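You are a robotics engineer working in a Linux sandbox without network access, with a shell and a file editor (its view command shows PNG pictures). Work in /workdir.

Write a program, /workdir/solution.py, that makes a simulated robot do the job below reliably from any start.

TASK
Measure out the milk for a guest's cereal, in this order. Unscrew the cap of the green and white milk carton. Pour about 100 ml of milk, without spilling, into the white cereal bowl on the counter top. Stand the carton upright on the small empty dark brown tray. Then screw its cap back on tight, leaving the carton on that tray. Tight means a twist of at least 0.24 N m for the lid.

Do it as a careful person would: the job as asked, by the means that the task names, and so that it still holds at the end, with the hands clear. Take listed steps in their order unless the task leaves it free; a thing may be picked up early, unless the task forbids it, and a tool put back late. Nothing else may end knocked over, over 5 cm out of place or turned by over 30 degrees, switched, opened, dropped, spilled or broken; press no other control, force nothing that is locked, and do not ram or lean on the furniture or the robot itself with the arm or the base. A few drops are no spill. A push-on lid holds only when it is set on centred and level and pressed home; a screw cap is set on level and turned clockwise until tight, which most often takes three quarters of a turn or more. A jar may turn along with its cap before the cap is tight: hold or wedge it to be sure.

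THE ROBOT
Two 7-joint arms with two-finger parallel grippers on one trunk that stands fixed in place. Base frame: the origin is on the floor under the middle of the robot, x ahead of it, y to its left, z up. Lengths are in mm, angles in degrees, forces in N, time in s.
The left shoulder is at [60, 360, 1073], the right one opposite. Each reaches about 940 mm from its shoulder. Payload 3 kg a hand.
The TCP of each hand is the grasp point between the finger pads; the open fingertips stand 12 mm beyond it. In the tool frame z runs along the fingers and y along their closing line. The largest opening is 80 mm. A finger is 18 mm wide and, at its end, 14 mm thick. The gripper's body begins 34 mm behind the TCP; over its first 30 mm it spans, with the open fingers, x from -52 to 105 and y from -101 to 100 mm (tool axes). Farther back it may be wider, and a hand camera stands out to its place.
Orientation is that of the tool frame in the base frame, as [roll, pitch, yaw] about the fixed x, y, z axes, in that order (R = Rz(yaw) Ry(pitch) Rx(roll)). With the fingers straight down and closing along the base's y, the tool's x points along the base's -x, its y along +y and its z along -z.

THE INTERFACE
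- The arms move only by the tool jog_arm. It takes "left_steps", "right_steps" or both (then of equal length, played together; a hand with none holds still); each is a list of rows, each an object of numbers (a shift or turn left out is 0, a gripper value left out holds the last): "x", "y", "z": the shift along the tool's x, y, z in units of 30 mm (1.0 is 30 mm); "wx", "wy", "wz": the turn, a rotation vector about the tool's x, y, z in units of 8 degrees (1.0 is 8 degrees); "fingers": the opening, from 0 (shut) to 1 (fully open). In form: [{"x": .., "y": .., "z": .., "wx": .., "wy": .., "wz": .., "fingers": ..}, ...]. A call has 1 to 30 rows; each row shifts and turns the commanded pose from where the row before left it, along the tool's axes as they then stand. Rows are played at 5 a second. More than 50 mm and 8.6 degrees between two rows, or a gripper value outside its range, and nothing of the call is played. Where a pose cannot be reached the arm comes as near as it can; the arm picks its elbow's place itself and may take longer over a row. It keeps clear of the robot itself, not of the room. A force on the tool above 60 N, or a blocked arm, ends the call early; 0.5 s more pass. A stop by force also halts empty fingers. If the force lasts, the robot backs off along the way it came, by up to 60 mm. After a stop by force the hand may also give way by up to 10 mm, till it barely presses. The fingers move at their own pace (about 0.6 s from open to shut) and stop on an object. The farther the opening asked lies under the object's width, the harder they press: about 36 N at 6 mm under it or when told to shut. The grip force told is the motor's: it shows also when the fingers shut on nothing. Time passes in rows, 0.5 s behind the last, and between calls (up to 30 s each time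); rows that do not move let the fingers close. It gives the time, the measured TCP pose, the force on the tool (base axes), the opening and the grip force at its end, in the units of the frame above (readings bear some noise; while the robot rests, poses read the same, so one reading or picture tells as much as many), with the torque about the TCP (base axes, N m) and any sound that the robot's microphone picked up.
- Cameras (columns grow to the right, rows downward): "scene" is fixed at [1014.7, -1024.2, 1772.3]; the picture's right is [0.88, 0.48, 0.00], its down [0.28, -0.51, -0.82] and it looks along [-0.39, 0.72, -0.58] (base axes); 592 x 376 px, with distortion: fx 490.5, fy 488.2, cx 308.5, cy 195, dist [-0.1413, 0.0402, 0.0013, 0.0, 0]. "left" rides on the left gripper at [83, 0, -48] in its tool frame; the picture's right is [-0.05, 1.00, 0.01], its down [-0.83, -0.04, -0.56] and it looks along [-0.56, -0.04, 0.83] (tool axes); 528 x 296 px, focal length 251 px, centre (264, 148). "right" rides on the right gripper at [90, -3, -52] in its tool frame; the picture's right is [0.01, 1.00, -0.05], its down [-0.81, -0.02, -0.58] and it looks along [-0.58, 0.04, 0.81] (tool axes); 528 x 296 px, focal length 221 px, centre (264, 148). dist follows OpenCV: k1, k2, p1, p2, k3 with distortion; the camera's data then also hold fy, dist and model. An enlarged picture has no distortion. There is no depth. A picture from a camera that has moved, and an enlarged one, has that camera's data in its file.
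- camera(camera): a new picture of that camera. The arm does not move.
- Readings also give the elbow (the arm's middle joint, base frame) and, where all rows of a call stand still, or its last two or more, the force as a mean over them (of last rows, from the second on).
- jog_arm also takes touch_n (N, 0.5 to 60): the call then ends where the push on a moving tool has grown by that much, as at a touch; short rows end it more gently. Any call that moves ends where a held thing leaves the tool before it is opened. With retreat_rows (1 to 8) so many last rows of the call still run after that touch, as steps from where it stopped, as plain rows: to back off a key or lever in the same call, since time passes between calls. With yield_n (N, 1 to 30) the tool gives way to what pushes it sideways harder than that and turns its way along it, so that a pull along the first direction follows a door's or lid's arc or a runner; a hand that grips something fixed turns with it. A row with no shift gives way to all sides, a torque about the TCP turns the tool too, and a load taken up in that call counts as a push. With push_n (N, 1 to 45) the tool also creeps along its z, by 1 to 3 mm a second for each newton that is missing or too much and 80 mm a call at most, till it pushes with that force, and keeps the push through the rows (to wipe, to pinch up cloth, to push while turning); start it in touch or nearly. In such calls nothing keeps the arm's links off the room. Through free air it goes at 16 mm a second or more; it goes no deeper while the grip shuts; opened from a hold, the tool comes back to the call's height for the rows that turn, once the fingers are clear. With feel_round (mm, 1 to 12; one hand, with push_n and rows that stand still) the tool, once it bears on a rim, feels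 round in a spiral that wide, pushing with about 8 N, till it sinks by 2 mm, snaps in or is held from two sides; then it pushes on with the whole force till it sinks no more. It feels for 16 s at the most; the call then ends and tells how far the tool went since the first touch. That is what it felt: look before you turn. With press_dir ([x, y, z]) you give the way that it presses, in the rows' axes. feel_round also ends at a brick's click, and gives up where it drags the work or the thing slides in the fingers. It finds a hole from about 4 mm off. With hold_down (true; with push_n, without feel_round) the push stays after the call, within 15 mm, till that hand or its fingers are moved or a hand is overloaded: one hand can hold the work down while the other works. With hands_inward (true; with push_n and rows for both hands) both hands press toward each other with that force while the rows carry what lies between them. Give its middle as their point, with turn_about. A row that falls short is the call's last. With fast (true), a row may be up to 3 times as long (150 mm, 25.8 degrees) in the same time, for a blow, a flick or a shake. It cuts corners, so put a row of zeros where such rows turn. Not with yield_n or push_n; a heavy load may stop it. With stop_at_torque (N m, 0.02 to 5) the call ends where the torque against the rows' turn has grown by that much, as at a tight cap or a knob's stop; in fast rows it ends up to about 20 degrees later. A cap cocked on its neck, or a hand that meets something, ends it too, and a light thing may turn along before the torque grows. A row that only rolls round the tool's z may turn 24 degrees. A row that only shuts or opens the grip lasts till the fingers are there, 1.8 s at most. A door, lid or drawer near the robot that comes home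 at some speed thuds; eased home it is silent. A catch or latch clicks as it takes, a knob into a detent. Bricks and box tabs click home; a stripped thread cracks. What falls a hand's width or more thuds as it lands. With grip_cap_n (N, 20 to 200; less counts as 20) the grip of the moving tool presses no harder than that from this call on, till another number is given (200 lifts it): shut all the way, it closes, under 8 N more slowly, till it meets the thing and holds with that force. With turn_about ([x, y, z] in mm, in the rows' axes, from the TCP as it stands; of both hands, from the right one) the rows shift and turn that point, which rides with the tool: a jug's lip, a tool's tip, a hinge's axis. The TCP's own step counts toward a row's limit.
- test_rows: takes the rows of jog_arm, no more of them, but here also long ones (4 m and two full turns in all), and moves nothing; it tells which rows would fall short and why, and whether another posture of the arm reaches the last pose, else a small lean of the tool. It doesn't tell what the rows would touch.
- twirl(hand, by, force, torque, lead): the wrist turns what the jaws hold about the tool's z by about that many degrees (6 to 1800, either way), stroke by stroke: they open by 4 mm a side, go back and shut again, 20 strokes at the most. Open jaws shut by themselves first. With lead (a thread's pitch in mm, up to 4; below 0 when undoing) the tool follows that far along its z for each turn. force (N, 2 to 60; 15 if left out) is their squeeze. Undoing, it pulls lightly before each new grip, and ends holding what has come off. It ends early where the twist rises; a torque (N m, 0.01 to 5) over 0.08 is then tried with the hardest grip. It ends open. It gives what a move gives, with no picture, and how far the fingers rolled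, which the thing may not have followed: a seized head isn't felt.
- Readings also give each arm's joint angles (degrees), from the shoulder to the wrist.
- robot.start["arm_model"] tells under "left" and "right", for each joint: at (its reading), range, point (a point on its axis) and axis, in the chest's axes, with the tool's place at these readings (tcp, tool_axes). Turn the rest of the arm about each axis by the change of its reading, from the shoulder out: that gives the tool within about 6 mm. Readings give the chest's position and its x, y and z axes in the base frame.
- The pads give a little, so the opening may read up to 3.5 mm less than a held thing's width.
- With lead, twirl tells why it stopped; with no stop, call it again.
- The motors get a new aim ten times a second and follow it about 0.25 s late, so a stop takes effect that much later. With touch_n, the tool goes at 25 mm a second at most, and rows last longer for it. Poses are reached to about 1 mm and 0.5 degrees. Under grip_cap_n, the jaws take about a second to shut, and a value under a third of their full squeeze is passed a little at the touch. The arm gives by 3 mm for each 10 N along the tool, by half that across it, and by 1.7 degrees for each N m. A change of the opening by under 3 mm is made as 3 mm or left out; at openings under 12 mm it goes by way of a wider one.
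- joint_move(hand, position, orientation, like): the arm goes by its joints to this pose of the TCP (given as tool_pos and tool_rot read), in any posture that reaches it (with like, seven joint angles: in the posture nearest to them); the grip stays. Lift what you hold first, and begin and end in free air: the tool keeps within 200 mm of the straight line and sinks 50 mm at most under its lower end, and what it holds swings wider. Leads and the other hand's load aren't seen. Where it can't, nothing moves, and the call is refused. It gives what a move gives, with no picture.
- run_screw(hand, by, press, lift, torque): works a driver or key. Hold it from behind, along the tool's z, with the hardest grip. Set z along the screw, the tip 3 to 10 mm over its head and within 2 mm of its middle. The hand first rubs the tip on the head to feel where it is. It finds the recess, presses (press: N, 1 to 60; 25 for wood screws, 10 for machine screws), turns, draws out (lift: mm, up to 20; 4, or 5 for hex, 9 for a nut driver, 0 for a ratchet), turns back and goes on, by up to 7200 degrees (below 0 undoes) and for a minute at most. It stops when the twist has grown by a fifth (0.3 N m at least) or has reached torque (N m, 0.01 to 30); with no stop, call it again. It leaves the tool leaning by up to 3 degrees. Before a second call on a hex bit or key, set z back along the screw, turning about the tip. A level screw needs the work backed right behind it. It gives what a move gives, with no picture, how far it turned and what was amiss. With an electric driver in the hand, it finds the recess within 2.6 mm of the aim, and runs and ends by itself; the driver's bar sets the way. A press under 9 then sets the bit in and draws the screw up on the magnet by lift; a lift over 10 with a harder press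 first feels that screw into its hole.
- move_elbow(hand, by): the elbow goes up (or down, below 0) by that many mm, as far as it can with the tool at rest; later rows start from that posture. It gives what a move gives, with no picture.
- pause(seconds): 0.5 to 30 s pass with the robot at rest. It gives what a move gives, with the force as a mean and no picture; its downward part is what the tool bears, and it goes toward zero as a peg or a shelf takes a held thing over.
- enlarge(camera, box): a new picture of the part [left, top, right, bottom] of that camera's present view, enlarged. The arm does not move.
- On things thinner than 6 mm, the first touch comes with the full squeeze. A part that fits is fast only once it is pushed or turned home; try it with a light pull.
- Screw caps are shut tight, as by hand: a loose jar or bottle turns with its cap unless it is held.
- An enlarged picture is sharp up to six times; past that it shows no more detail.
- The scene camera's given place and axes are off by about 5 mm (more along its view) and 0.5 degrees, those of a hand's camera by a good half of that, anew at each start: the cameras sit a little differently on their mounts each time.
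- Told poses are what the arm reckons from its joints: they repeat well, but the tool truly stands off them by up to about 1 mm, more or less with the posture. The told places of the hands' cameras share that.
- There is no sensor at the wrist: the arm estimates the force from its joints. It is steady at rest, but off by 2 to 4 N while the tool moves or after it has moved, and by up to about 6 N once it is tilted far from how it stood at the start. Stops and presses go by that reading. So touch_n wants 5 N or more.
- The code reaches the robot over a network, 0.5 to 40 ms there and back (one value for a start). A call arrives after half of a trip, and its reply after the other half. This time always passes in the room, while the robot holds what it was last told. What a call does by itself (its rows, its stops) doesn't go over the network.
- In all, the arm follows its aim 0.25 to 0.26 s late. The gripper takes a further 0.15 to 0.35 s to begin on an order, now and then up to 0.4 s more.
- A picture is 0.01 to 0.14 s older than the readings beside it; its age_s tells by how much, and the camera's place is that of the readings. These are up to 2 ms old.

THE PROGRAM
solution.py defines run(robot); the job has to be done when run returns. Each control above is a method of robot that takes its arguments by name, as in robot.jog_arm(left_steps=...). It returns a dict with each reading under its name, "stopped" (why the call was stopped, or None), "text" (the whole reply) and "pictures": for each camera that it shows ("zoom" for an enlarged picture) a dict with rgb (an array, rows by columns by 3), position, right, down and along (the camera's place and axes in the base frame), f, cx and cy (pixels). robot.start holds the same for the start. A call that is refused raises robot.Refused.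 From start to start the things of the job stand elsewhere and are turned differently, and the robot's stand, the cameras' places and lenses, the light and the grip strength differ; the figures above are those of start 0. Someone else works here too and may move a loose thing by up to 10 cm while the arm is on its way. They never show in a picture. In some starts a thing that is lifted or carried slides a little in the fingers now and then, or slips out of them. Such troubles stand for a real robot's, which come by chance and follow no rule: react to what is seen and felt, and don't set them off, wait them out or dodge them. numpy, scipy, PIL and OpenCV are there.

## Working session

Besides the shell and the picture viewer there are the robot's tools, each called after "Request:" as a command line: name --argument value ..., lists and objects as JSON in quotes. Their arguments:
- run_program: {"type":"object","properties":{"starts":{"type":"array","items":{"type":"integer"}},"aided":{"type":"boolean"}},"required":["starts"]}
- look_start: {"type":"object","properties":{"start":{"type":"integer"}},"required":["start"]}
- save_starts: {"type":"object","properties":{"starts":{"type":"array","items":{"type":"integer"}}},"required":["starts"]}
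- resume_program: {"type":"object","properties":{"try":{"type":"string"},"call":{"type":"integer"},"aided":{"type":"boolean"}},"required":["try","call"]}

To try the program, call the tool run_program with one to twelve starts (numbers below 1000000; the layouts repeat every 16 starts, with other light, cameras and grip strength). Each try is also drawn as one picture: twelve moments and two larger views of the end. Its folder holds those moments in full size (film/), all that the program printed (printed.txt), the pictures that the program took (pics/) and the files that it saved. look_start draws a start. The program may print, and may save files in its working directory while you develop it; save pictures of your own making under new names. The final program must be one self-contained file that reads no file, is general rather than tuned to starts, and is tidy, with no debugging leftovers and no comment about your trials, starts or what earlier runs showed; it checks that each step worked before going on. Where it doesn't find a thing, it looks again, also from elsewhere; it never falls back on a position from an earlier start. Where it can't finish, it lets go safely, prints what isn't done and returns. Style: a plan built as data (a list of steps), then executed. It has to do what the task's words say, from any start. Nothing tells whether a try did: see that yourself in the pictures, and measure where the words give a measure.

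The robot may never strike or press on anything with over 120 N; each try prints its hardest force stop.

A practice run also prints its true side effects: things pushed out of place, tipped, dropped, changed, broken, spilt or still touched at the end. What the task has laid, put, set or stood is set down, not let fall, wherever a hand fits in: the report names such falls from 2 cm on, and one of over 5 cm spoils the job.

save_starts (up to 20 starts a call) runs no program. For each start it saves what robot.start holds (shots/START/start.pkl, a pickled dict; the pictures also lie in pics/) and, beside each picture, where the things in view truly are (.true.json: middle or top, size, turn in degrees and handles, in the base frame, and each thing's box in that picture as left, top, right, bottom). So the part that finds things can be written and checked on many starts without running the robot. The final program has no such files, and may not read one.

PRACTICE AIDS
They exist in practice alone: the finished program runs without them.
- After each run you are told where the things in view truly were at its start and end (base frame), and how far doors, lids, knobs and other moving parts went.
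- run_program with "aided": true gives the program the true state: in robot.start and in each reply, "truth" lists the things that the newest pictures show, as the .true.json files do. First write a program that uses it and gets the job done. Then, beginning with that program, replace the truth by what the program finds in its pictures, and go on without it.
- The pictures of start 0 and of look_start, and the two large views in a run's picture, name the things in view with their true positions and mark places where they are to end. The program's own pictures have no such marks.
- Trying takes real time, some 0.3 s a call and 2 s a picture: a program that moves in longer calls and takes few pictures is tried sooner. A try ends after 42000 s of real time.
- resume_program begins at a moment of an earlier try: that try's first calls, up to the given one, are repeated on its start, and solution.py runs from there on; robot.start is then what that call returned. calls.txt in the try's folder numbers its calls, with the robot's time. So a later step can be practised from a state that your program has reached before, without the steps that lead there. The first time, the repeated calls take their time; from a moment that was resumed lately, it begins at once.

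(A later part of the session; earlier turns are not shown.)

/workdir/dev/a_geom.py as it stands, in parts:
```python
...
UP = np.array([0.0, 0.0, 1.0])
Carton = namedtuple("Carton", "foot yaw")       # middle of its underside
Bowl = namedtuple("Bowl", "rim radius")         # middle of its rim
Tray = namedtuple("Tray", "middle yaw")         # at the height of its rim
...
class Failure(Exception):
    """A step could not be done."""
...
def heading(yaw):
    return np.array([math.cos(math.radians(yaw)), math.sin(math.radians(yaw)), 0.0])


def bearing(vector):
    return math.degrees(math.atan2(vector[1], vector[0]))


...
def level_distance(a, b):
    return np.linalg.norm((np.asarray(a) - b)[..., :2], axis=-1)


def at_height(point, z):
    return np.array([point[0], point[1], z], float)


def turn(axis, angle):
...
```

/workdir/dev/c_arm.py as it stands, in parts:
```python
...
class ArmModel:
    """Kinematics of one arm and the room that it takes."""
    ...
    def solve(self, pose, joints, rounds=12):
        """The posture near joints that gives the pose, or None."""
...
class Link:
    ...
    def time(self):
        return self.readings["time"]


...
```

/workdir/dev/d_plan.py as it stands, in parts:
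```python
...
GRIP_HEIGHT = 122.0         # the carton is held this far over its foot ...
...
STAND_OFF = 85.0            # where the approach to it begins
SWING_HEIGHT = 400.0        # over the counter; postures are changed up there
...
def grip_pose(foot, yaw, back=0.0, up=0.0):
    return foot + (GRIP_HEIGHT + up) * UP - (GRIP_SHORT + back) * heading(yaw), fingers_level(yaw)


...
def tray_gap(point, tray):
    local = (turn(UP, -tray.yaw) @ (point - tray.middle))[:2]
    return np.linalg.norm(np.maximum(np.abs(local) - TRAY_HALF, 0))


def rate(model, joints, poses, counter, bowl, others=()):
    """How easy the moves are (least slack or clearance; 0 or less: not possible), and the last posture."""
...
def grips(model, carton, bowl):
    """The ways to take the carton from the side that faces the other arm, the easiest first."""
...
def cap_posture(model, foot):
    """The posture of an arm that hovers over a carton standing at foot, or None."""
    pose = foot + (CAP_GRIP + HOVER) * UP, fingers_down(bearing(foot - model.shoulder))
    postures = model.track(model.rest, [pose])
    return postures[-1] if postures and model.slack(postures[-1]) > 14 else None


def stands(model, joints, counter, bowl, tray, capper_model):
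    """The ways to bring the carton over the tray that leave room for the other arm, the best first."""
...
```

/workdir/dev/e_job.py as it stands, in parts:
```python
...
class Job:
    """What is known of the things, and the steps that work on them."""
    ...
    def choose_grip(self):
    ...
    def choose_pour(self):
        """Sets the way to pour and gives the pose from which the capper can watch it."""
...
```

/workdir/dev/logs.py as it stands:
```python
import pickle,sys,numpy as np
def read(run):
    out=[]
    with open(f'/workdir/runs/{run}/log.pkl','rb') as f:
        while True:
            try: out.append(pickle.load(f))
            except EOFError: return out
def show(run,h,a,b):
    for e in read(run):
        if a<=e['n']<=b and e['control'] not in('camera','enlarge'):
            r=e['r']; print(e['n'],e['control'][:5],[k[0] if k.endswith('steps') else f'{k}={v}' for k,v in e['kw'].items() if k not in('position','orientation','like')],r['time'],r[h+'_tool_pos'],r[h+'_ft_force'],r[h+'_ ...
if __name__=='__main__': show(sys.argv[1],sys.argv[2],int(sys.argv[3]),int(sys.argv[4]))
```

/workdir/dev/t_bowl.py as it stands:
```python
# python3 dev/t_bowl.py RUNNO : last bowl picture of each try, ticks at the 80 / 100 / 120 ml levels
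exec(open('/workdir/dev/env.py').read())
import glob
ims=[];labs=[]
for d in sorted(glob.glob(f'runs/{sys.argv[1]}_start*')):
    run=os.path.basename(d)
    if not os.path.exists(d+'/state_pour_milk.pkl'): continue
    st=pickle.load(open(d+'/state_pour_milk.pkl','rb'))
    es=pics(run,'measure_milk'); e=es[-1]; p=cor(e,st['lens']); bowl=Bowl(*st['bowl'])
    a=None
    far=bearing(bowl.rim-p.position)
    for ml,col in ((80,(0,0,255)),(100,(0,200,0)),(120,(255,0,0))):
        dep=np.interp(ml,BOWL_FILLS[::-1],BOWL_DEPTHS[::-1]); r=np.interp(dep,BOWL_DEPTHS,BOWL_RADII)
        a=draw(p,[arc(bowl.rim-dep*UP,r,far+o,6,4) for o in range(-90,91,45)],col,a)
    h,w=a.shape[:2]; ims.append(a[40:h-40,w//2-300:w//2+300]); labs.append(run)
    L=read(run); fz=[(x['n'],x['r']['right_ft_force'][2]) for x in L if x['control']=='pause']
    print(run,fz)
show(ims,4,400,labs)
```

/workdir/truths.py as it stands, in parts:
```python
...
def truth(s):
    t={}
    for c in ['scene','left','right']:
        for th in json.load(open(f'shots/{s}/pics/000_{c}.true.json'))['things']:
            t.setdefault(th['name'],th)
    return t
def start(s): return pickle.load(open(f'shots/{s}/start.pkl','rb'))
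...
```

```bash
cd /workdir && cat > dev/t_mc.py <<'E'
# planner Monte-Carlo on shifted / turned layouts
exec(open('/workdir/dev/env.py').read()); exec(open('dev/e_job.py').read())
class R: 
    Refused=Exception
rng=np.random.default_rng(int(sys.argv[1])); t0=time.time(); n=0; bad=0
while time.time()-t0<float(sys.argv[2]):
    s=n%16; n+=1; r=R(); r.start=truths.start(s); T=truths.truth(s); j=Job(r)
    c=T['milk carton']; z=c['foot_top_z'][0]
    P=np.array([at_height(T[k]['centre'],0) for k in ('milk carton','cereal bowl','bill tray')]); m=P.mean(0)
    a=rng.uniform(-8,8); P=(P-m)@turn(UP,a).T+m+[rng.uniform(-30,30),rng.uniform(-60,60),0]
    k=rng.integers(4)
    if k<3:
        for _ in range(50):
            Q=P.copy(); Q[k]+=rng.uniform(40,100)*heading(rng.uniform(0,360))
            tr_=Tray(Q[2],T['bill tray']['yaw']+a)
            if level_distance(Q[0],Q[1])>125 and tray_gap(Q[0],tr_)>55 and tray_gap(Q[1],tr_)>75: P=Q; break
    j.counter=z; j.carton=Carton(at_height(P[0],z),rng.uniform(0,180)); j.bowl=Bowl(at_height(P[1],z+56),67.5); j.tray=Tray(at_height(P[2],z+12),T['bill tray']['yaw']+a)
    j.capper,j.holder=sorted(j.arms,key=lambda arm: level_distance(arm.model.shoulder,j.tray.middle)-level_distance(arm.model.shoulder,j.bowl.rim))
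    what=''
    try:
        g=j.choose_grip(); RD=j.link.readings; RD[j.holder.name+'_joint angles']=g.holding
        cp=cap_posture(j.capper.model,j.carton.foot)
        if cp is None: what='(bring) '; cp=j.capper.model.rest
        RD[j.capper.name+'_joint angles']=cp
        w=j.choose_pour()
        if not stands(j.holder.model,j.pour.holding,z,j.bowl,j.tray,j.capper.model): raise Failure('stand')
    except Failure as f: what+=str(f); bad+=1
    if what: print(s,k,P[:,:2].ravel().round(),round(j.carton.yaw),what,len(grips(j.holder.model,j.carton,j.bowl)),flush=True)
print(n,'layouts',bad,'bad')
E
(python3 dev/t_mc.py 1 500 > /tmp/mc1.txt 2>&1 &); python3 dev/t_mc.py 2 500; sleep 10; cat /tmp/mc1.txt
```

```text
9 0 [ 813.  -58.  802. -244.  662.  109.] 107 the carton, bowl and tray can't all be reached 0
13 3 [ 600. -156.  652. -456.  607.   75.] 124 (bring)  3
7 2 [ 597. -189.  736. -396.  473.  249.] 147 (bring)  3
9 0 [ 699. -152.  757. -279.  654.   87.] 160 (bring)  3
14 2 [ 612. -135.  726. -352.  650.   62.] 134 (bring)  3
3 0 [604. 241. 795. 345. 433. 426.] 78 the carton, bowl and tray can't all be reached 3
7 0 [ 580. -240.  653. -415.  562.  245.] 82 (bring)  6
9 2 [ 742. -128.  778. -326.  720.   56.] 136 (bring)  3
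3 1 [599. 253. 776. 234. 431. 456.] 66 the carton, bowl and tray can't all be reached 0
4 0 [ 590. -179.  621. -318.  579.    8.] 74 (bring)  3
8 2 [ 638.   16.  684. -180.  532.  222.] 116 the carton, bowl and tray can't all be reached 0
9 0 [ 781.  -72.  804. -234.  642.  110.] 37 (bring)  3
0 3 [ 559. -203.  757. -322.  506.  154.] 159 (bring)  3
2 0 [ 623.   80.  674. -248.  559.  241.] 122 the carton, bowl and tray can't all be reached 0
7 3 [ 555. -207.  647. -439.  577.  225.] 169 (bring)  6
9 0 [ 789. -121.  783. -303.  663.   57.] 93 (bring)  3
3 1 [623. 255. 809. 266. 417. 420.] 155 the carton, bowl and tray can't all be reached 0
8 1 [ 674.  -71.  718. -194.  598.  186.] 68 (bring)  3
9 2 [ 736.  -97.  776. -296.  662.  110.] 27 (bring)  3
15 0 [ 609.  -27.  611. -221.  591.  152.] 17 the carton, bowl and tray can't all be reached 0
3 3 [623. 236. 777. 289. 429. 415.] 125 the carton, bowl and tray can't all be reached 0
7 0 [ 652. -145.  683. -409.  564.  247.] 170 (bring)  3
9 1 [ 707. -130.  692. -307.  620.   28.] 145 (bring)  3
9 3 [ 722. -116.  769. -313.  636.   43.] 141 (bring)  3
3 0 [620. 228. 748. 220. 403. 355.] 62 the carton, bowl and tray can't all be reached 0
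9 0 [ 697.  -32.  787. -243.  685.  123.] 37 (bring)  3
12 0 [ 613. -149.  686. -407.  629.  167.] 114 (bring)  3
0 0 [ 602. -194.  774. -245.  550.  244.] 62 (bring)  3
9 3 [ 755. -114.  834. -300.  643.   28.] 90 (bring)  3
11 1 [ 657.  -85.  649. -399.  636.  197.] 33 (bring)  3
13 3 [ 598. -161.  652. -460.  605.   70.] 68 (bring)  3
3 2 [595. 247. 746. 309. 466. 409.] 52 the carton, bowl and tray can't all be reached 0
9 1 [ 750.  -32.  891. -215.  639.  111.] 25 the carton, bowl and tray can't all be reached 0
13 3 [ 591. -173.  612. -477.  623.   56.] 80 (bring)  3
3 1 [605. 215. 817. 201. 408. 390.] 32 the carton, bowl and tray can't all be reached 0
7 0 [ 628. -196.  694. -421.  546.  229.] 153 (bring)  3
9 0 [ 779.  -94.  797. -268.  641.   78.] 45 (bring)  3
3 3 [639. 155. 793. 208. 445. 333.] 129 the carton, bowl and tray can't all be reached 0
9 3 [ 699. -128.  751. -323.  608.   29.] 19 (bring)  3
13 0 [ 674.  -83.  680. -357.  565.  164.] 75 (bring)  3
5 1 [ 653. -100.  720. -226.  581.  156.] 50 (bring)  3
7 0 [ 605. -157.  706. -424.  584.  232.] 158 (bring)  3
8 0 [ 662.   47.  741. -219.  608.  232.] 24 the carton, bowl and tray can't all be reached 0
9 0 [ 681. -137.  783. -276.  659.   83.] 106 (bring)  3
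8 2 [ 681.  -89.  745. -280.  628.  224.] 127 (bring)  3
9 3 [ 728. -133.  766. -331.  648.   29.] 2 (bring)  3
3 3 [579. 178. 736. 221. 396. 369.] 133 the carton, bowl and tray can't all be reached 0
5 3 [ 654.  -79.  703. -293.  594.  180.] 104 the carton, bowl and tray can't all be reached 0
7 0 [ 627. -208.  718. -383.  524.  256.] 142 (bring)  3
9 0 [ 759. -100.  760. -254.  660.  112.] 26 (bring)  1
13 0 [ 574. -254.  583. -468.  591.   65.] 124 (bring)  3
3 2 [576. 240. 735. 279. 435. 513.] 2 the carton, bowl and tray can't all be reached 3
9 2 [ 717.  -81.  791. -269.  622.  109.] 159 (bring)  3
7 0 [ 532. -247.  673. -430.  561.  227.] 130 (bring)  3
8 3 [ 676.  -85.  719. -282.  637.  181.] 68 (bring)  3
9 2 [ 717. -132.  770. -327.  666.   52.] 102 the carton, bowl and tray can't all be reached 0
7 0 [ 649.  -96.  666. -313.  532.  340.] 63 (bring)  3
9 3 [ 720.  -55.  760. -253.  639.  106.] 144 (bring)  3
9 2 [ 704. -108.  739. -307.  582.   10.] 116 (bring)  3
13 0 [ 647. -199.  608. -444.  628.   88.] 98 (bring)  3
14 0 [ 630. -181.  702. -345.  571.   43.] 140 (bring)  3
0 3 [ 601. -145.  787. -284.  585.  215.] 120 (bring)  3
9 3 [ 720.  -49.  783. -241.  622.  103.] 44 (bring)  3
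11 0 [ 702.  -16.  751. -414.  597.  199.] 140 (bring)  3
5 0 [ 701.  -36.  682. -321.  592.  156.] 39 (bring)  3
7 0 [ 542. -240.  729. -397.  515.  234.] 82 (bring)  3
9 3 [ 754.  -68.  815. -260.  656.   84.] 12 the carton, bowl and tray can't all be reached 0
0 2 [ 603. -144.  779. -295.  592.  258.] 66 (bring)  3
7 0 [ 613. -135.  663. -331.  544.  325.] 178 (bring)  3
8 0 [ 735.  -50.  690. -275.  594.  185.] 147 (bring)  3
9 3 [ 725. -106.  763. -304.  646.   57.] 101 the carton, bowl and tray can't all be reached 0
13 1 [ 585. -167.  644. -507.  604.   64.] 86 (bring)  6
5 3 [ 650. -111.  704. -323.  584.  147.] 33 (bring)  3
7 1 [ 601. -205.  790. -448.  542.  224.] 74 (bring)  3
9 2 [ 750. -127.  824. -315.  621.   61.] 125 (bring)  3
9 1 [ 712.  -45.  768. -291.  611.  105.] 152 (bring)  3
0 3 [ 613. -184.  819. -291.  538.  168.] 33 (bring)  3
3 1 [620. 234. 717. 357. 435. 422.] 123 the carton, bowl and tray can't all be reached 0
7 0 [ 606. -190.  754. -318.  530.  310.] 94 (bring)  3
8 1 [ 673.  -67.  791. -316.  601.  191.] 42 (bring)  3
9 1 [ 747. -120.  900. -336.  639.   25.] 169 (bring)  3
3 0 [583. 335. 758. 342. 397. 423.] 152 the carton, bowl and tray can't all be reached 0
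9 1 [ 705. -100.  748. -373.  623.   61.] 18 the carton, bowl and tray can't all be reached 0
9 1 [ 724.  -57.  732. -291.  639.  103.] 116 the carton, bowl and tray can't all be reached 0
5 1 [ 645. -104.  683. -344.  558.  148.] 86 (bring)  3
9 2 [ 752.  -30.  786. -229.  748.  182.] 25 the carton, bowl and tray can't all be reached 0
13 3 [ 595. -166.  628. -469.  616.   64.] 42 (bring)  3
3 3 [633. 238. 791. 278. 455. 433.] 134 the carton, bowl and tray can't all be reached 0
7 1 [ 594. -192.  676. -487.  547.  238.] 30 (bring)  3
9 2 [ 729. -106.  761. -306.  732.   50.] 171 (bring)  3
2 2 [ 611.   19.  687. -310.  643.  219.] 25 the carton, bowl and tray can't all be reached 0
9 3 [ 749.  -67.  813. -258.  649.   83.] 76 (bring)  3
0 0 [ 666.  -87.  759. -296.  599.  218.] 163 (bring)  3
5 0 [ 639. -154.  639. -302.  571.  178.] 38 (bring)  3
7 2 [ 564. -204.  662. -432.  543.  201.] 40 (bring)  3
8 0 [ 718.  -84.  713. -236.  652.  230.] 37 (bring)  3
9 2 [ 729.  -34.  770. -232.  618.   67.] 27 the carton, bowl and tray can't all be reached 0
0 2 [ 561. -197.  755. -323.  480.  169.] 34 (bring)  3
9 1 [ 752.  -58.  834. -199.  649.   91.] 94 (bring)  3
0 3 [ 589. -183.  762. -338.  604.  177.] 92 (bring)  6
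8 1 [ 654.  -11.  649. -173.  619.  255.] 113 the carton, bowl and tray can't all be reached 0
9 0 [ 718. -106.  751. -243.  654.  124.] 70 (bring)  3
0 0 [ 636. -106.  797. -284.  546.  192.] 140 (bring)  3
4 0 [ 621. -132.  606. -307.  617.   22.] 2 (bring)  3
9 2 [ 753.  -96.  791. -295.  689.  109.] 83 (bring)  3
7 0 [ 654. -233.  711. -388.  601.  270.] 98 (bring)  3
8 0 [ 733.  -64.  746. -227.  602.  220.] 20 the carton, bowl and tray can't all be reached 0
9 2 [ 754.  -34.  823. -224.  595.  195.] 92 (bring)  3
0 3 [ 582. -182.  769. -319.  560.  177.] 91 (bring)  6
3 2 [635. 220. 793. 262. 468. 499.] 26 the carton, bowl and tray can't all be reached 3
7 3 [ 592. -189.  694. -416.  596.  244.] 174 (bring)  6
9 3 [ 752.  -34.  778. -234.  682.  133.] 114 the carton, bowl and tray can't all be reached 0
2 1 [ 609.   82.  683. -295.  621.  251.] 119 the carton, bowl and tray can't all be reached 0
5 1 [ 643. -112.  657. -386.  553.  139.] 50 (bring)  3
9 3 [ 739. -120.  810. -310.  634.   26.] 6 the carton, bowl and tray can't all be reached 0
7 3 [ 601. -186.  726. -401.  558.  245.] 177 (bring)  6
9 0 [ 757.  -73.  818. -303.  638.   31.] 174 (bring)  3
13 3 [ 592. -170.  647. -470.  597.   61.] 109 (bring)  3
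0 2 [ 601. -166.  795. -292.  533.  132.] 95 (bring)  3
9 3 [ 752.  -95.  793. -293.  670.   66.] 147 (bring)  3
0 1 [ 613. -201.  897. -295.  547.  153.] 135 (bring)  3
9 0 [ 855.  -42.  787. -242.  683.  122.] 39 the carton, bowl and tray can't all be reached 0
3 3 [630. 159. 788. 200. 450. 352.] 127 the carton, bowl and tray can't all be reached 0
9 3 [ 701.  -83.  743. -281.  618.   77.] 171 (bring)  3
13 2 [ 574. -173.  652. -467.  585.   97.] 47 (bring)  3
0 3 [ 611. -157.  810. -278.  560.  199.] 168 (bring)  3
7 0 [ 657. -184.  710. -371.  542.  274.] 127 (bring)  3
8 2 [ 628.   10.  675. -186.  554.  345.] 115 the carton, bowl and tray can't all be reached 0
9 0 [ 803. -175.  778. -308.  656.   51.] 160 (bring)  3
3 2 [626. 219. 774. 286. 511. 354.] 37 the carton, bowl and tray can't all be reached 0
7 1 [ 613. -138.  788. -416.  535.  288.] 122 (bring)  3
9 0 [ 676.  -70.  754. -240.  626.  117.] 18 the carton, bowl and tray can't all be reached 0
7 2 [ 581. -189.  681. -417.  640.  292.] 122 (bring)  3
8 3 [ 656.  -89.  725. -278.  582.  170.] 116 (bring)  3
9 2 [ 698. -107.  777. -293.  567.   85.] 154 (bring)  3
3 1 [614. 166. 831. 202. 426. 352.] 32 the carton, bowl and tray can't all be reached 0
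8 0 [ 646.   33.  712. -231.  634.  232.] 110 the carton, bowl and tray can't all be reached 0
9 3 [ 743.  -44.  791. -240.  656.  114.] 93 (bring)  3
12 0 [ 590.   48.  738. -317.  612.  246.] 24 the carton, bowl and tray can't all be reached 0
13 0 [ 615. -145.  576. -432.  571.  101.] 165 (bring)  3
0 2 [ 578. -182.  754. -333.  631.  176.] 101 (bring)  3
3 2 [598. 270. 748. 334. 403. 375.] 155 the carton, bowl and tray can't all be reached 0
9 2 [ 749. -121.  803. -316.  572.   75.] 77 (bring)  3
13 3 [ 595. -162.  671. -457.  585.   68.] 149 (bring)  3
14 0 [ 591. -213.  677. -353.  561.   39.] 146 (bring)  3
0 2 [ 572. -185.  760. -320.  516.  118.] 176 (bring)  6
7 0 [ 583. -280.  691. -425.  510.  217.] 114 (bring)  3
9 0 [ 763. -216.  802. -337.  637.    4.] 38 (bring)  3
3 1 [637. 208. 762. 302. 432. 375.] 131 the carton, bowl and tray can't all be reached 0
9 0 [ 650. -104.  735. -302.  621.   60.] 148 (bring)  3
0 1 [ 597. -185.  834. -302.  555.  173.] 178 (bring)  6
3 1 [587. 197. 693. 315. 384. 366.] 41 the carton, bowl and tray can't all be reached 0
8 2 [ 662.  -81.  715. -275.  606.  246.] 162 (bring)  3
9 3 [ 704.  -97.  759. -291.  610.   58.] 101 the carton, bowl and tray can't all be reached 0
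8 0 [ 718.  -18.  734. -275.  623.  182.] 141 (bring)  3
9 2 [ 706.  -34.  765. -227.  567.   93.] 69 (bring)  3
0 1 [ 604. -177.  814. -197.  546.  179.] 103 (bring)  3
2 2 [ 586.   57.  675. -268.  633.  206.] 120 the carton, bowl and tray can't all be reached 0
7 0 [ 586. -168.  697. -436.  597.  223.] 138 (bring)  3
8 1 [ 621.  -30.  671. -273.  589.  237.] 106 the carton, bowl and tray can't all be reached 0
9 1 [ 752.  -56.  765. -290.  668.  104.] 6 (bring)  3
13 0 [ 623. -235.  593. -449.  620.   83.] 115 (bring)  3
14 0 [ 604. -196.  722. -336.  605.   55.] 114 (bring)  3
9 3 [ 742.  -55.  768. -256.  672.  111.] 78 (bring)  3
8 2 [ 671.  -17.  710. -215.  590.  300.] 16 the carton, bowl and tray can't all be reached 0
9 1 [ 736. -141.  692. -349.  650.   18.] 163 (bring)  3
3 2 [615. 271. 772. 318. 448. 531.] 120 the carton, bowl and tray can't all be reached 3
7 1 [ 603. -172.  768. -389.  590.  260.] 153 (bring)  3
9 2 [ 724. -125.  769. -322.  607.  -19.] 171 (bring)  3
0 3 [ 603. -180.  798. -305.  561.  178.] 66 (bring)  3
3 3 [601. 252. 761. 284. 432. 454.] 56 the carton, bowl and tray can't all be reached 0
7 3 [ 576. -167.  673. -396.  588.  265.] 2 (bring)  6
8 0 [ 700.  -57.  684. -240.  621.  226.] 15 the carton, bowl and tray can't all be reached 0
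9 2 [ 711.  -35.  775. -227.  558.   90.] 153 (bring)  3
8 1 [ 641.    9.  756. -146.  583.  271.] 115 the carton, bowl and tray can't all be reached 0
9 2 [ 731. -111.  798. -302.  578.   58.] 22 (bring)  3
3 1 [626. 206. 777. 291. 447. 400.] 145 the carton, bowl and tray can't all be reached 0
8 0 [ 730.  -72.  724. -207.  587.  243.] 160 (bring)  3
9 2 [ 736. -145.  795. -338.  684.   28.] 18 (bring)  3
3 3 [588. 217. 738. 283. 380. 379.] 137 the carton, bowl and tray can't all be reached 0
4 0 [ 600. -171.  608. -312.  631.   17.] 126 (bring)  3
8 1 [ 642.  -23.  764. -155.  563.  234.] 16 the carton, bowl and tray can't all be reached 0
9 2 [ 733. -136.  781. -332.  609.   69.] 167 (bring)  3
13 0 [ 638. -202.  678. -409.  575.  113.] 125 (bring)  3
0 1 [ 590. -186.  684. -343.  597.  174.] 17 (bring)  3
2 0 [ 668.  -15.  693. -328.  572.  160.] 115 the carton, bowl and tray can't all be reached 0
5 3 [ 646. -116.  722. -322.  552.  133.] 2 (bring)  3
7 1 [ 557. -206.  653. -502.  517.  225.] 168 (bring)  6
8 3 [ 674.  -77.  695. -277.  665.  192.] 95 (bring)  3
9 1 [ 747.  -71.  740. -276.  661.   87.] 125 (bring)  3
11 0 [ 722.  -69.  727. -394.  586.  222.] 175 (bring)  3
0 0 [ 636. -174.  778. -323.  580.  177.] 24 (bring)  3
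9 3 [ 719.  -76.  781. -268.  621.   76.] 178 (bring)  3
3 0 [572. 312. 766. 307. 428. 459.] 64 the carton, bowl and tray can't all be reached 0
7 2 [ 600. -144.  705. -369.  597.  236.] 30 (bring)  3
8 1 [ 679.  -74.  774. -331.  623.  189.] 126 (bring)  3
9 2 [ 714.  -30.  768. -225.  662.  186.] 99 (bring)  3
1018 layouts 58 bad
0 3 [ 609. -188.  800. -320.  580.  171.] 56 (bring)  3
3 1 [603. 168. 779. 271. 421. 359.] 47 the carton, bowl and tray can't all be reached 0
5 3 [ 634.  -26.  664. -244.  597.  237.] 110 the carton, bowl and tray can't all be reached 0
7 1 [ 603. -141.  755. -404.  565.  290.] 92 (bring)  6
8 2 [ 665.  -71.  713. -267.  639.  115.] 34 (bring)  3
9 3 [ 707. -137.  777. -327.  604.   11.] 154 (bring)  3
11 1 [ 614.  -66.  799. -454.  531.  204.] 173 there is no way to pour into the bowl and watch it 3
3 2 [605. 185. 752. 257. 388. 382.] 137 the carton, bowl and tray can't all be reached 0
7 1 [ 600. -142.  697. -441.  544.  287.] 90 (bring)  6
9 0 [ 761. -177.  795. -320.  625.   20.] 22 (bring)  3
0 3 [ 596. -166.  797. -282.  538.  189.] 5 (bring)  6
9 1 [ 733. -143.  768. -396.  635.    9.] 28 (bring)  3
14 0 [ 616. -143.  663. -292.  621.  115.] 165 (bring)  3
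0 3 [ 612. -165.  807. -290.  569.  192.] 12 (bring)  3
3 3 [611. 226. 768. 272. 425. 413.] 45 the carton, bowl and tray can't all be reached 0
5 2 [ 655. -119.  687. -336.  675.  166.] 115 (bring)  3
9 0 [ 735. -135.  780. -278.  634.   72.] 50 (bring)  3
0 0 [ 616. -149.  733. -290.  550.  216.] 73 (bring)  3
3 2 [585. 163. 738. 219. 440. 335.] 131 the carton, bowl and tray can't all be reached 0
7 2 [ 565. -191.  654. -423.  526.  208.] 24 (bring)  3
9 3 [ 708.  -39.  746. -238.  629.  123.] 28 (bring)  3
14 0 [ 696.  -72.  700. -310.  617.   90.] 30 (bring)  3
3 1 [604. 236. 811. 250. 401. 405.] 132 the carton, bowl and tray can't all be reached 0
7 2 [ 618. -209.  760. -414.  623.  181.] 162 (bring)  3
9 2 [ 711. -137.  764. -332.  581.  -24.] 64 (bring)  3
5 0 [ 648. -151.  641. -302.  568.  178.] 39 (bring)  3
7 2 [ 615. -156.  746. -367.  508.  245.] 67 (bring)  3
9 3 [ 713. -135.  758. -332.  627.   24.] 79 (bring)  3
9 2 [ 705.  -76.  771. -267.  634.  157.] 164 (bring)  3
12 0 [ 661. -155.  733. -411.  626.  156.] 26 (bring)  3
0 1 [ 605. -154.  773. -363.  601.  206.] 139 (bring)  3
3 2 [585. 264. 740. 315. 296. 453.] 10 the carton, bowl and tray can't all be reached 3
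5 0 [ 662.  -16.  644. -247.  554.  230.] 24 the carton, bowl and tray can't all be reached 0
7 2 [ 592. -212.  716. -427.  539.  149.] 137 (bring)  3
9 3 [ 709. -115.  737. -315.  639.   51.] 8 the carton, bowl and tray can't all be reached 0
10 0 [ 563. -207.  759. -181.  565.  206.] 155 (bring)  3
11 1 [ 642.   13.  773. -272.  594.  292.] 117 the carton, bowl and tray can't all be reached 0
4 0 [ 600. -166.  587. -331.  590.   -2.] 35 (bring)  3
8 0 [ 719.  -50.  705. -239.  599.  219.] 107 the carton, bowl and tray can't all be reached 0
9 0 [ 852.  -70.  813. -235.  662.  113.] 120 the carton, bowl and tray can't all be reached 0
14 0 [ 643. -102.  683. -320.  616.   83.] 37 (bring)  3
0 1 [ 617. -148.  822. -178.  541.  204.] 39 (bring)  3
9 0 [ 799.  -74.  788. -307.  611.   29.] 154 (bring)  3
11 1 [ 618.   28.  799. -339.  555.  304.] 118 the carton, bowl and tray can't all be reached 0
7 3 [ 598. -175.  695. -404.  609.  257.] 176 (bring)  6
9 1 [ 705.  -94.  812. -338.  596.   50.] 119 (bring)  3
7 2 [ 594. -187.  707. -408.  604.  280.] 168 (bring)  3
9 2 [ 710.  -92.  748. -291.  570.   35.] 96 (bring)  3
13 0 [ 647. -124.  612. -390.  593.  143.] 88 (bring)  3
0 1 [ 570. -198.  721. -294.  565.  162.] 79 (bring)  6
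9 2 [ 731. -102.  772. -300.  662.  137.] 84 (bring)  3
13 2 [ 585. -161.  595. -465.  666.   40.] 167 (bring)  3
3 1 [616. 238. 819. 195. 449. 442.] 45 the carton, bowl and tray can't all be reached 0
7 3 [ 588. -160.  729. -365.  513.  266.] 45 (bring)  3
8 1 [ 672.  -80.  729. -228.  626.  184.] 154 (bring)  3
9 2 [ 742. -143.  772. -343.  620.  -26.] 26 (bring)  3
11 0 [ 620. -130.  738. -424.  636.  199.] 60 (bring)  3
13 0 [ 620. -126.  651. -368.  593.  162.] 73 (bring)  3
0 1 [ 602. -149.  861. -322.  614.  211.] 44 (bring)  3
8 1 [ 668.  -79.  657. -314.  629.  187.] 163 (bring)  3
9 1 [ 718.  -68.  708. -269.  636.   93.] 58 (bring)  3
0 3 [ 596. -165.  792. -290.  552.  192.] 61 (bring)  3
9 3 [ 715. -129.  763. -326.  627.   29.] 92 (bring)  3
0 1 [ 593. -154.  754. -318.  555.  204.] 37 (bring)  3
9 2 [ 720.  -27.  799. -213.  542.  174.] 59 (bring)  3
7 0 [ 557. -206.  728. -403.  540.  237.] 27 (bring)  3
9 3 [ 720.  -57.  782. -249.  621.   94.] 35 (bring)  3
0 0 [ 604. -187.  784. -256.  513.  209.] 132 (bring)  3
9 0 [ 732.  -76.  771. -323.  609.   20.] 108 the carton, bowl and tray can't all be reached 0
3 1 [600. 254. 852. 306. 421. 449.] 83 the carton, bowl and tray can't all be reached 3
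7 3 [ 592. -169.  709. -388.  564.  263.] 97 (bring)  3
8 0 [ 709.   -0.  723. -228.  578.  220.] 68 (bring)  3
9 2 [ 753.  -60.  786. -260.  738.  133.] 20 the carton, bowl and tray can't all be reached 0
7 2 [ 598. -149.  717. -367.  582.  188.] 100 (bring)  3
9 3 [ 750.  -60.  822. -248.  644.   86.] 154 (bring)  3
0 2 [ 590. -181.  795. -289.  499.  119.] 67 (bring)  3
2 3 [ 609.   56.  676. -276.  621.  224.] 115 the carton, bowl and tray can't all be reached 0
3 3 [613. 209. 760. 279. 399. 365.] 52 the carton, bowl and tray can't all be reached 0
13 0 [ 543. -220.  639. -458.  553.   68.] 74 (bring)  6
8 0 [ 727.  -33.  689. -178.  631.  289.] 9 (bring)  3
9 1 [ 712.  -40.  808. -184.  631.  121.] 69 (bring)  3
3 0 [606. 248. 763. 200. 436. 373.] 125 the carton, bowl and tray can't all be reached 0
5 3 [ 655. -113.  705. -326.  593.  146.] 82 (bring)  3
7 1 [ 613. -214.  795. -403.  535.  211.] 155 (bring)  3
9 1 [ 710. -125.  656. -360.  634.   38.] 148 (bring)  3
13 1 [ 589. -162.  643. -505.  608.   69.] 168 (bring)  3
3 0 [536. 241. 756. 326. 405. 447.] 134 the carton, bowl and tray can't all be reached 0
7 0 [ 644. -218.  689. -426.  545.  225.] 26 (bring)  3
9 1 [ 700.  -56.  802. -204.  589.   87.] 112 the carton, bowl and tray can't all be reached 0
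7 2 [ 576. -188.  679. -415.  507.  246.] 55 (bring)  3
9 3 [ 715. -118.  776. -311.  618.   34.] 109 (bring)  3
13 0 [ 630. -192.  580. -484.  576.   49.] 93 (bring) there is no way to pour into the bowl and watch it 3
0 2 [ 590. -200.  777. -337.  542.  210.] 95 (bring)  3
5 0 [ 669.  -88.  680. -306.  536.  158.] 8 (bring)  3
7 3 [ 584. -193.  671. -426.  615.  238.] 55 (bring)  3
9 1 [ 700. -146.  678. -341.  610.   11.] 113 (bring)  3
13 0 [ 598. -220.  598. -437.  603.   96.] 58 (bring)  3
0 3 [ 599. -161.  787. -298.  579.  198.] 146 (bring)  3
5 0 [ 661. -114.  706. -244.  575.  223.] 15 (bring)  3
7 1 [ 557. -206.  740. -476.  528.  226.] 79 (bring)  6
9 1 [ 712.  -69.  809. -257.  632.   93.] 17 the carton, bowl and tray can't all be reached 0
11 3 [ 627.  -73.  709. -414.  607.  210.] 102 the carton, bowl and tray can't all be reached 0
14 0 [ 639. -183.  724. -314.  583.   70.] 125 (bring)  3
0 2 [ 612. -207.  818. -313.  441.  119.] 20 (bring)  3
3 0 [654. 209. 777. 333. 419. 431.] 139 the carton, bowl and tray can't all be reached 0
7 3 [ 611. -196.  750. -402.  538.  231.] 58 (bring)  3
8 0 [ 677.  109.  748. -162.  603.  285.] 128 the carton, bowl and tray can't all be reached 0
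9 2 [ 748.  -76.  788. -274.  702.  131.] 22 the carton, bowl and tray can't all be reached 0
0 3 [ 566. -195.  740. -347.  576.  165.] 173 (bring)  6
3 1 [582. 270. 798. 248. 399. 460.] 54 the carton, bowl and tray can't all be reached 0
9 2 [ 751. -139.  820. -329.  583.   20.] 18 the carton, bowl and tray can't all be reached 0
0 0 [ 584. -189.  761. -248.  522.  234.] 1 (bring)  6
8 0 [ 714.  -30.  720. -242.  635.  221.] 133 (bring)  3
9 2 [ 701.  -61.  755. -256.  567.   67.] 158 (bring)  3
0 2 [ 571. -180.  743. -335.  626.  193.] 97 (bring)  3
9 3 [ 755.  -91.  799. -289.  671.   68.] 68 (bring)  3
13 0 [ 665. -150.  629. -459.  593.   72.] 154 (bring)  3
14 0 [ 650. -149.  678. -333.  571.   61.] 173 (bring)  3
4 0 [ 678. -109.  609. -321.  638.    7.] 155 (bring)  3
9 2 [ 710. -122.  784. -310.  519.  -18.] 125 (bring)  3
9 1 [ 718.  -44.  736. -190.  641.  119.] 170 (bring)  3
2 3 [ 590.  -11.  685. -335.  587.  159.] 110 the carton, bowl and tray can't all be reached 0
3 1 [600. 185. 765. 309. 425. 382.] 131 the carton, bowl and tray can't all be reached 0
9 0 [ 754.    6.  797. -228.  641.  118.] 103 (bring)  3
14 0 [ 655. -120.  656. -326.  602.   79.] 7 the carton, bowl and tray can't all be reached 0
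15 0 [ 640. -114.  645. -257.  575.  110.] 177 (bring)  3
0 0 [ 620. -140.  774. -319.  498.  143.] 103 (bring)  3
3 2 [611. 166. 769. 208. 510. 326.] 138 the carton, bowl and tray can't all be reached 0
9 0 [ 685. -134.  827. -285.  638.   44.] 158 (bring)  3
0 1 [ 587. -207.  836. -312.  521.  147.] 144 (bring)  3
7 2 [ 596. -173.  684. -406.  603.  208.] 74 (bring)  3
9 0 [ 704. -104.  773. -236.  601.  103.] 23 (bring)  3
3 3 [601. 158. 761. 192. 431. 359.] 35 the carton, bowl and tray can't all be reached 0
5 0 [ 695. -147.  691. -333.  602.  144.] 92 (bring)  3
8 3 [ 675.  -24.  702. -224.  658.  244.] 113 the carton, bowl and tray can't all be reached 0
9 0 [ 748.   -1.  781. -220.  612.  120.] 109 the carton, bowl and tray can't all be reached 0
14 0 [ 692.  -31.  704. -264.  624.  136.] 14 the carton, bowl and tray can't all be reached 0
9 0 [ 754.  -40.  760. -275.  621.   78.] 113 the carton, bowl and tray can't all be reached 0
14 0 [ 681.  -39.  688. -257.  591.  140.] 104 the carton, bowl and tray can't all be reached 0
0 0 [ 609. -169.  756. -248.  528.  239.] 107 (bring)  3
3 2 [608. 247. 766. 290. 449. 509.] 110 the carton, bowl and tray can't all be reached 3
7 1 [ 554. -200.  725. -486.  510.  230.] 67 (bring)  3
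8 1 [ 677.   13.  661. -189.  650.  280.] 17 the carton, bowl and tray can't all be reached 0
9 3 [ 721. -137.  783. -329.  622.   14.] 27 (bring)  3
13 0 [ 540. -206.  585. -460.  595.   73.] 12 (bring)  3
3 3 [619. 171. 774. 222. 427. 351.] 37 the carton, bowl and tray can't all be reached 0
9 3 [ 752.  -98.  818. -289.  651.   52.] 177 (bring)  3
11 2 [ 633.  -58.  772. -380.  531.  272.] 14 the carton, bowl and tray can't all be reached 0
9 2 [ 722. -103.  774. -299.  719.   75.] 158 (bring)  3
3 1 [596. 244. 707. 322. 394. 414.] 147 the carton, bowl and tray can't all be reached 0
5 0 [ 651.  -39.  631. -272.  557.  207.] 17 the carton, bowl and tray can't all be reached 0
9 3 [ 724.  -59.  754. -258.  652.  107.] 148 (bring)  3
13 3 [ 599. -183.  650. -483.  608.   48.] 63 (bring)  3
8 3 [ 674.  -24.  722. -220.  629.  240.] 21 the carton, bowl and tray can't all be reached 0
9 0 [ 733.  -81.  779. -239.  683.  128.] 53 (bring)  3
7 1 [ 563. -201.  717. -487.  487.  225.] 89 (bring)  6
9 2 [ 712. -123.  775. -315.  684.   95.] 132 (bring)  3
13 0 [ 534. -253.  631. -472.  558.   56.] 112 (bring)  3
3 2 [627. 187. 780. 245. 365. 425.] 127 the carton, bowl and tray can't all be reached 0
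5 0 [ 674. -142.  672. -322.  578.  154.] 21 (bring)  3
9 3 [ 742. -137.  804. -329.  643.   15.] 45 (bring)  3
0 3 [ 590. -163.  795. -271.  518.  190.] 102 (bring)  3
9 1 [ 719. -144.  757. -265.  620.    7.] 138 (bring)  3
13 3 [ 589. -173.  658. -469.  584.   58.] 104 (bring)  3
14 0 [ 619. -150.  673. -325.  601.   78.] 104 (bring)  3
0 0 [ 639. -187.  752. -281.  568.  225.] 92 (bring)  3
9 3 [ 700. -114.  757. -308.  607.   41.] 136 (bring)  3
8 3 [ 681.   28.  736. -166.  626.  291.] 115 the carton, bowl and tray can't all be reached 0
9 0 [ 718.  -35.  772. -266.  593.   68.] 65 (bring)  3
0 1 [ 600. -175.  772. -377.  530.  178.] 13 (bring)  3
3 2 [615. 206. 765. 271. 378. 409.] 34 the carton, bowl and tray can't all be reached 0
9 2 [ 712.  -47.  763. -243.  682.  149.] 155 (bring)  3
13 0 [ 642. -106.  642. -464.  561.   63.] 4 (bring)  3
0 1 [ 598. -164.  723. -275.  589.  196.] 109 (bring)  3
3 0 [627. 137. 741. 241. 406. 401.] 37 the carton, bowl and tray can't all be reached 0
7 0 [ 648. -154.  695. -413.  566.  241.] 71 (bring)  3
9 0 [ 684.  -85.  824. -240.  634.   88.] 44 (bring)  3
0 3 [ 590. -177.  780. -309.  560.  182.] 114 (bring)  3
1 3 [595. -24. 759. -67. 647. 191.] 17 the carton, bowl and tray can't all be reached 0
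3 2 [591. 266. 751. 298. 366. 449.] 59 the carton, bowl and tray can't all be reached 0
7 0 [ 615. -172.  750. -332.  528.  296.] 110 (bring)  3
9 1 [ 699.  -65.  707. -255.  613.   93.] 118 (bring)  3
3 1 [608. 252. 736. 226. 436. 452.] 143 the carton, bowl and tray can't all be reached 0
9 0 [ 751.  -15.  791. -241.  623.   99.] 11 (bring)  3
13 0 [ 651. -128.  639. -389.  573.  140.] 96 (bring)  3
0 2 [ 572. -178.  764. -309.  514.  219.] 28 (bring)  3
9 1 [ 727.  -30.  692. -183.  652.  134.] 31 the carton, bowl and tray can't all be reached 0
0 3 [ 610. -143.  801. -275.  582.  216.] 97 (bring)  3
9 2 [ 725.  -35.  803. -222.  631.  167.] 179 (bring)  3
13 3 [ 595. -164.  676. -457.  580.   67.] 154 (bring)  3
7 2 [ 581. -165.  672. -396.  525.  230.] 100 (bring)  3
9 0 [ 727.    1.  758. -224.  605.  123.] 12 (bring)  3
0 0 [ 529. -239.  763. -273.  518.  206.] 160 (bring)  6
3 2 [604. 219. 764. 253. 454. 332.] 141 the carton, bowl and tray can't all be reached 0
9 3 [ 737.  -31.  784. -227.  652.  128.] 127 (bring)  3
0 2 [ 618. -193.  819. -308.  527.  249.] 111 (bring)  3
5 0 [ 748.  -50.  732. -233.  562.  221.] 150 (bring)  3
9 2 [ 720.  -82.  755. -281.  699.  111.] 105 the carton, bowl and tray can't all be reached 0
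10 1 [ 555. -184.  755. -166.  546.  166.] 24 (bring)  3
13 0 [ 687. -164.  671. -464.  583.   61.] 72 (bring)  3
3 2 [604. 198. 761. 244. 443. 323.] 36 the carton, bowl and tray can't all be reached 0
9 2 [ 716.  -69.  748. -268.  561.  123.] 79 (bring)  3
0 2 [ 558. -186.  730. -341.  665.  148.] 112 (bring)  3
3 0 [566. 168. 768. 304. 421. 432.] 132 the carton, bowl and tray can't all be reached 0
9 3 [ 735. -110.  783. -306.  647.   48.] 112 (bring)  3
13 0 [ 644. -107.  616. -423.  641.  109.] 113 (bring)  3
0 0 [ 581. -179.  744. -276.  577.  235.] 138 (bring)  3
7 3 [ 571. -199.  708. -407.  504.  228.] 140 (bring)  3
9 0 [ 671.  -91.  758. -285.  662.   82.] 93 (bring)  3
13 1 [ 587. -161.  725. -423.  569.   70.] 99 (bring)  3
1006 layouts 60 bad
```

```bash
cd /workdir
sed -i 's/    if what: print(s,k/    if what not in ("","(bring) "): print(s,k/' dev/t_mc.py
cat > /tmp/map.py <<'E'
exec(open('/workdir/dev/env.py').read())
d=truths.start(0); M=ArmModel(d,'right'); z=880
print(M.low,M.high)
bowl=Bowl(np.array([2000,0,936.]),67)
sense=np.sign(M.axes[0][2]); outward=35
print('     ',*[f'{s:4d}' for s in range(-40,131,10)])
for dist in (500,560,620,660,700,740,780,820,860):
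    foot=at_height(M.shoulder+dist*heading(outward),z); row=[]; js={}
    for sl in range(-40,131,10):
        yaw=outward-sl; best=-1
        for swivel in (0,25,50):
            seed=np.array([sense*outward+swivel,20,-swivel,125,-100,75,-25])
            h=M.solve(grip_pose(foot,yaw),seed,40)
            if h is None: continue
            way=[grip_pose(foot,yaw),grip_pose(foot,yaw,STAND_OFF),grip_pose(foot,yaw,STAND_OFF,SWING_HEIGHT-GRIP_HEIGHT)]
            e,p=rate(M,h,way,z,bowl)
            if e>best: best=e; js[sl]=(h.round(),p.round())
        row.append(best)
    print(dist,' ',*[f'{round(e):4d}' for e in row])
    if dist in (700,780):
        for sl in (-10,0,10,20,30): print('      ',sl,*js.get(sl,()))
E
python3 /tmp/map.py
```

```text
[-164.  -99. -164.   27. -164.  -33. -209.] [164.  99. 164. 174. 164. 179. 119.]
       -40  -30  -20  -10    0   10   20   30   40   50   60   70   80   90  100  110  120  130
500     -1   -1   -1   -1   -1   -1    3    7   14   22   25   25   25   25   25   25   25   13
560     -1   -1   -1   -1   -1    0   13   17   23   25   25   25   25   25   25   25   -1   -1
620     -1   -1   -1   -1   -1    2   18   25   25   25   25   25   25   25   25   -1   -1   -1
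660     -1   -1   -1   -1   -1    2   19   25   25   25   25   25   25   25   -1   -1   -1   -1
700     -1   -1   -1   -1   -1    3   20   25   25   25   25   25   25   17   -1   -1   -1   -1
       -10
       0
       10 [  80.   28.  -44.  120. -161.   48.    7.] [  86.  -20.  -45.  124. -143.   30.  -48.]
       20 [  82.   29.  -44.  119. -144.   47.   -4.] [  93.  -20.  -46.  126. -129.   44.  -59.]
       30 [  41.   23.    3.  119. -135.   62.  -27.] [  43.  -10.    4.  122. -113.   46.  -58.]
740     -1   -1   -1   -1   -1    4   21   25   25   25   25   25   25   -1   -1   -1   -1   -1
780     -1   -1   -1   -1   -1    4   23   25   25   25   25   25   -1   -1   -1   -1   -1   -1
       -10
       0
       10 [  71.   39.  -39.  101. -159.   40.    8.] [  86.    1.  -50.  106. -147.   19.  -30.]
       20 [  73.   40.  -40.  100. -141.   38.   -6.] [  90.    2.  -51.  108. -126.   30.  -49.]
       30 [  39.   34.    3.  101. -134.   56.  -32.] [  40.    4.    4.  107. -113.   44.  -60.]
820     -1   -1   -1   -1   -1    5   25   25   25   25   25   15   -1   -1   -1   -1   -1   -1
860     -1   -1   -1   -1   -1    6   25   25   25   25   24   -1   -1   -1   -1   -1   -1   -1
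```

```bash
cd /workdir && cat > /tmp/lay.py <<'E'
exec(open('/workdir/dev/env.py').read())
for s in range(16):
    T=truths.truth(s); P=[np.array(T[k]['centre'][:2]) for k in ('milk carton','cereal bowl','bill tray')]
    print(s,*[p.round().astype(int) for p in P],'mean',np.mean(P,0).round().astype(int),'L',[round(level_distance(p,[60,360])) for p in P],'R',[round(level_distance(p,[60,-360])) for p in P],'dir',round(bearing(P[2]-P[1])),'len',round(level_distance(P[2],P[1])))
E
python3 /tmp/lay.py
```

```text
0 [ 582 -145] [ 772 -278] [554 214] mean [636 -70] L [726, 956, 515] R [565, 717, 757] dir 114 len 538
1 [578 -55] [ 740 -105] [639 157] mean [652  -1] L [664, 824, 614] R [601, 726, 776] dir 111 len 281
2 [588  21] [ 699 -298] [577 190] mean [621 -29] L [627, 917, 544] R [651, 642, 755] dir 104 len 503
3 [610 212] [765 263] [418 393] mean [598 289] L [570, 712, 360] R [794, 941, 834] dir 159 len 371
4 [569 -93] [ 613 -272] [607  57] mean [ 596 -103] L [681, 840, 625] R [575, 560, 688] dir 91 len 329
5 [628 -59] [ 681 -272] [563 199] mean [624 -44] L [706, 886, 528] R [643, 627, 752] dir 104 len 486
6 [518 -52] [701 -19] [549 172] mean [589  34] L [616, 745, 524] R [552, 726, 723] dir 129 len 244
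7 [ 579 -151] [ 693 -372] [558 281] mean [610 -81] L [728, 968, 504] R [560, 633, 812] dir 102 len 667
8 [650 -29] [ 697 -225] [606 236] mean [651  -6] L [707, 865, 560] R [677, 651, 808] dir 101 len 470
9 [727 -88] [ 780 -283] [636  68] mean [ 714 -101] L [803, 965, 646] R [720, 724, 718] dir 112 len 379
10 [ 522 -121] [ 773 -134] [537 229] mean [611  -9] L [667, 867, 495] R [520, 748, 758] dir 123 len 433
11 [629 -30] [ 757 -357] [571 247] mean [652 -47] L [690, 1000, 523] R [658, 697, 793] dir 107 len 632
12 [551 -54] [ 712 -358] [597 207] mean [620 -68] L [642, 970, 558] R [579, 652, 781] dir 102 len 577
13 [ 572 -123] [ 624 -423] [580 108] mean [ 592 -146] L [704, 965, 578] R [564, 568, 700] dir 95 len 533
14 [586 -74] [ 679 -300] [591  99] mean [619 -92] L [682, 905, 592] R [599, 622, 702] dir 102 len 409
15 [569 -48] [ 640 -233] [598 138] mean [602 -48] L [652, 829, 582] R [597, 594, 733] dir 96 len 373
```

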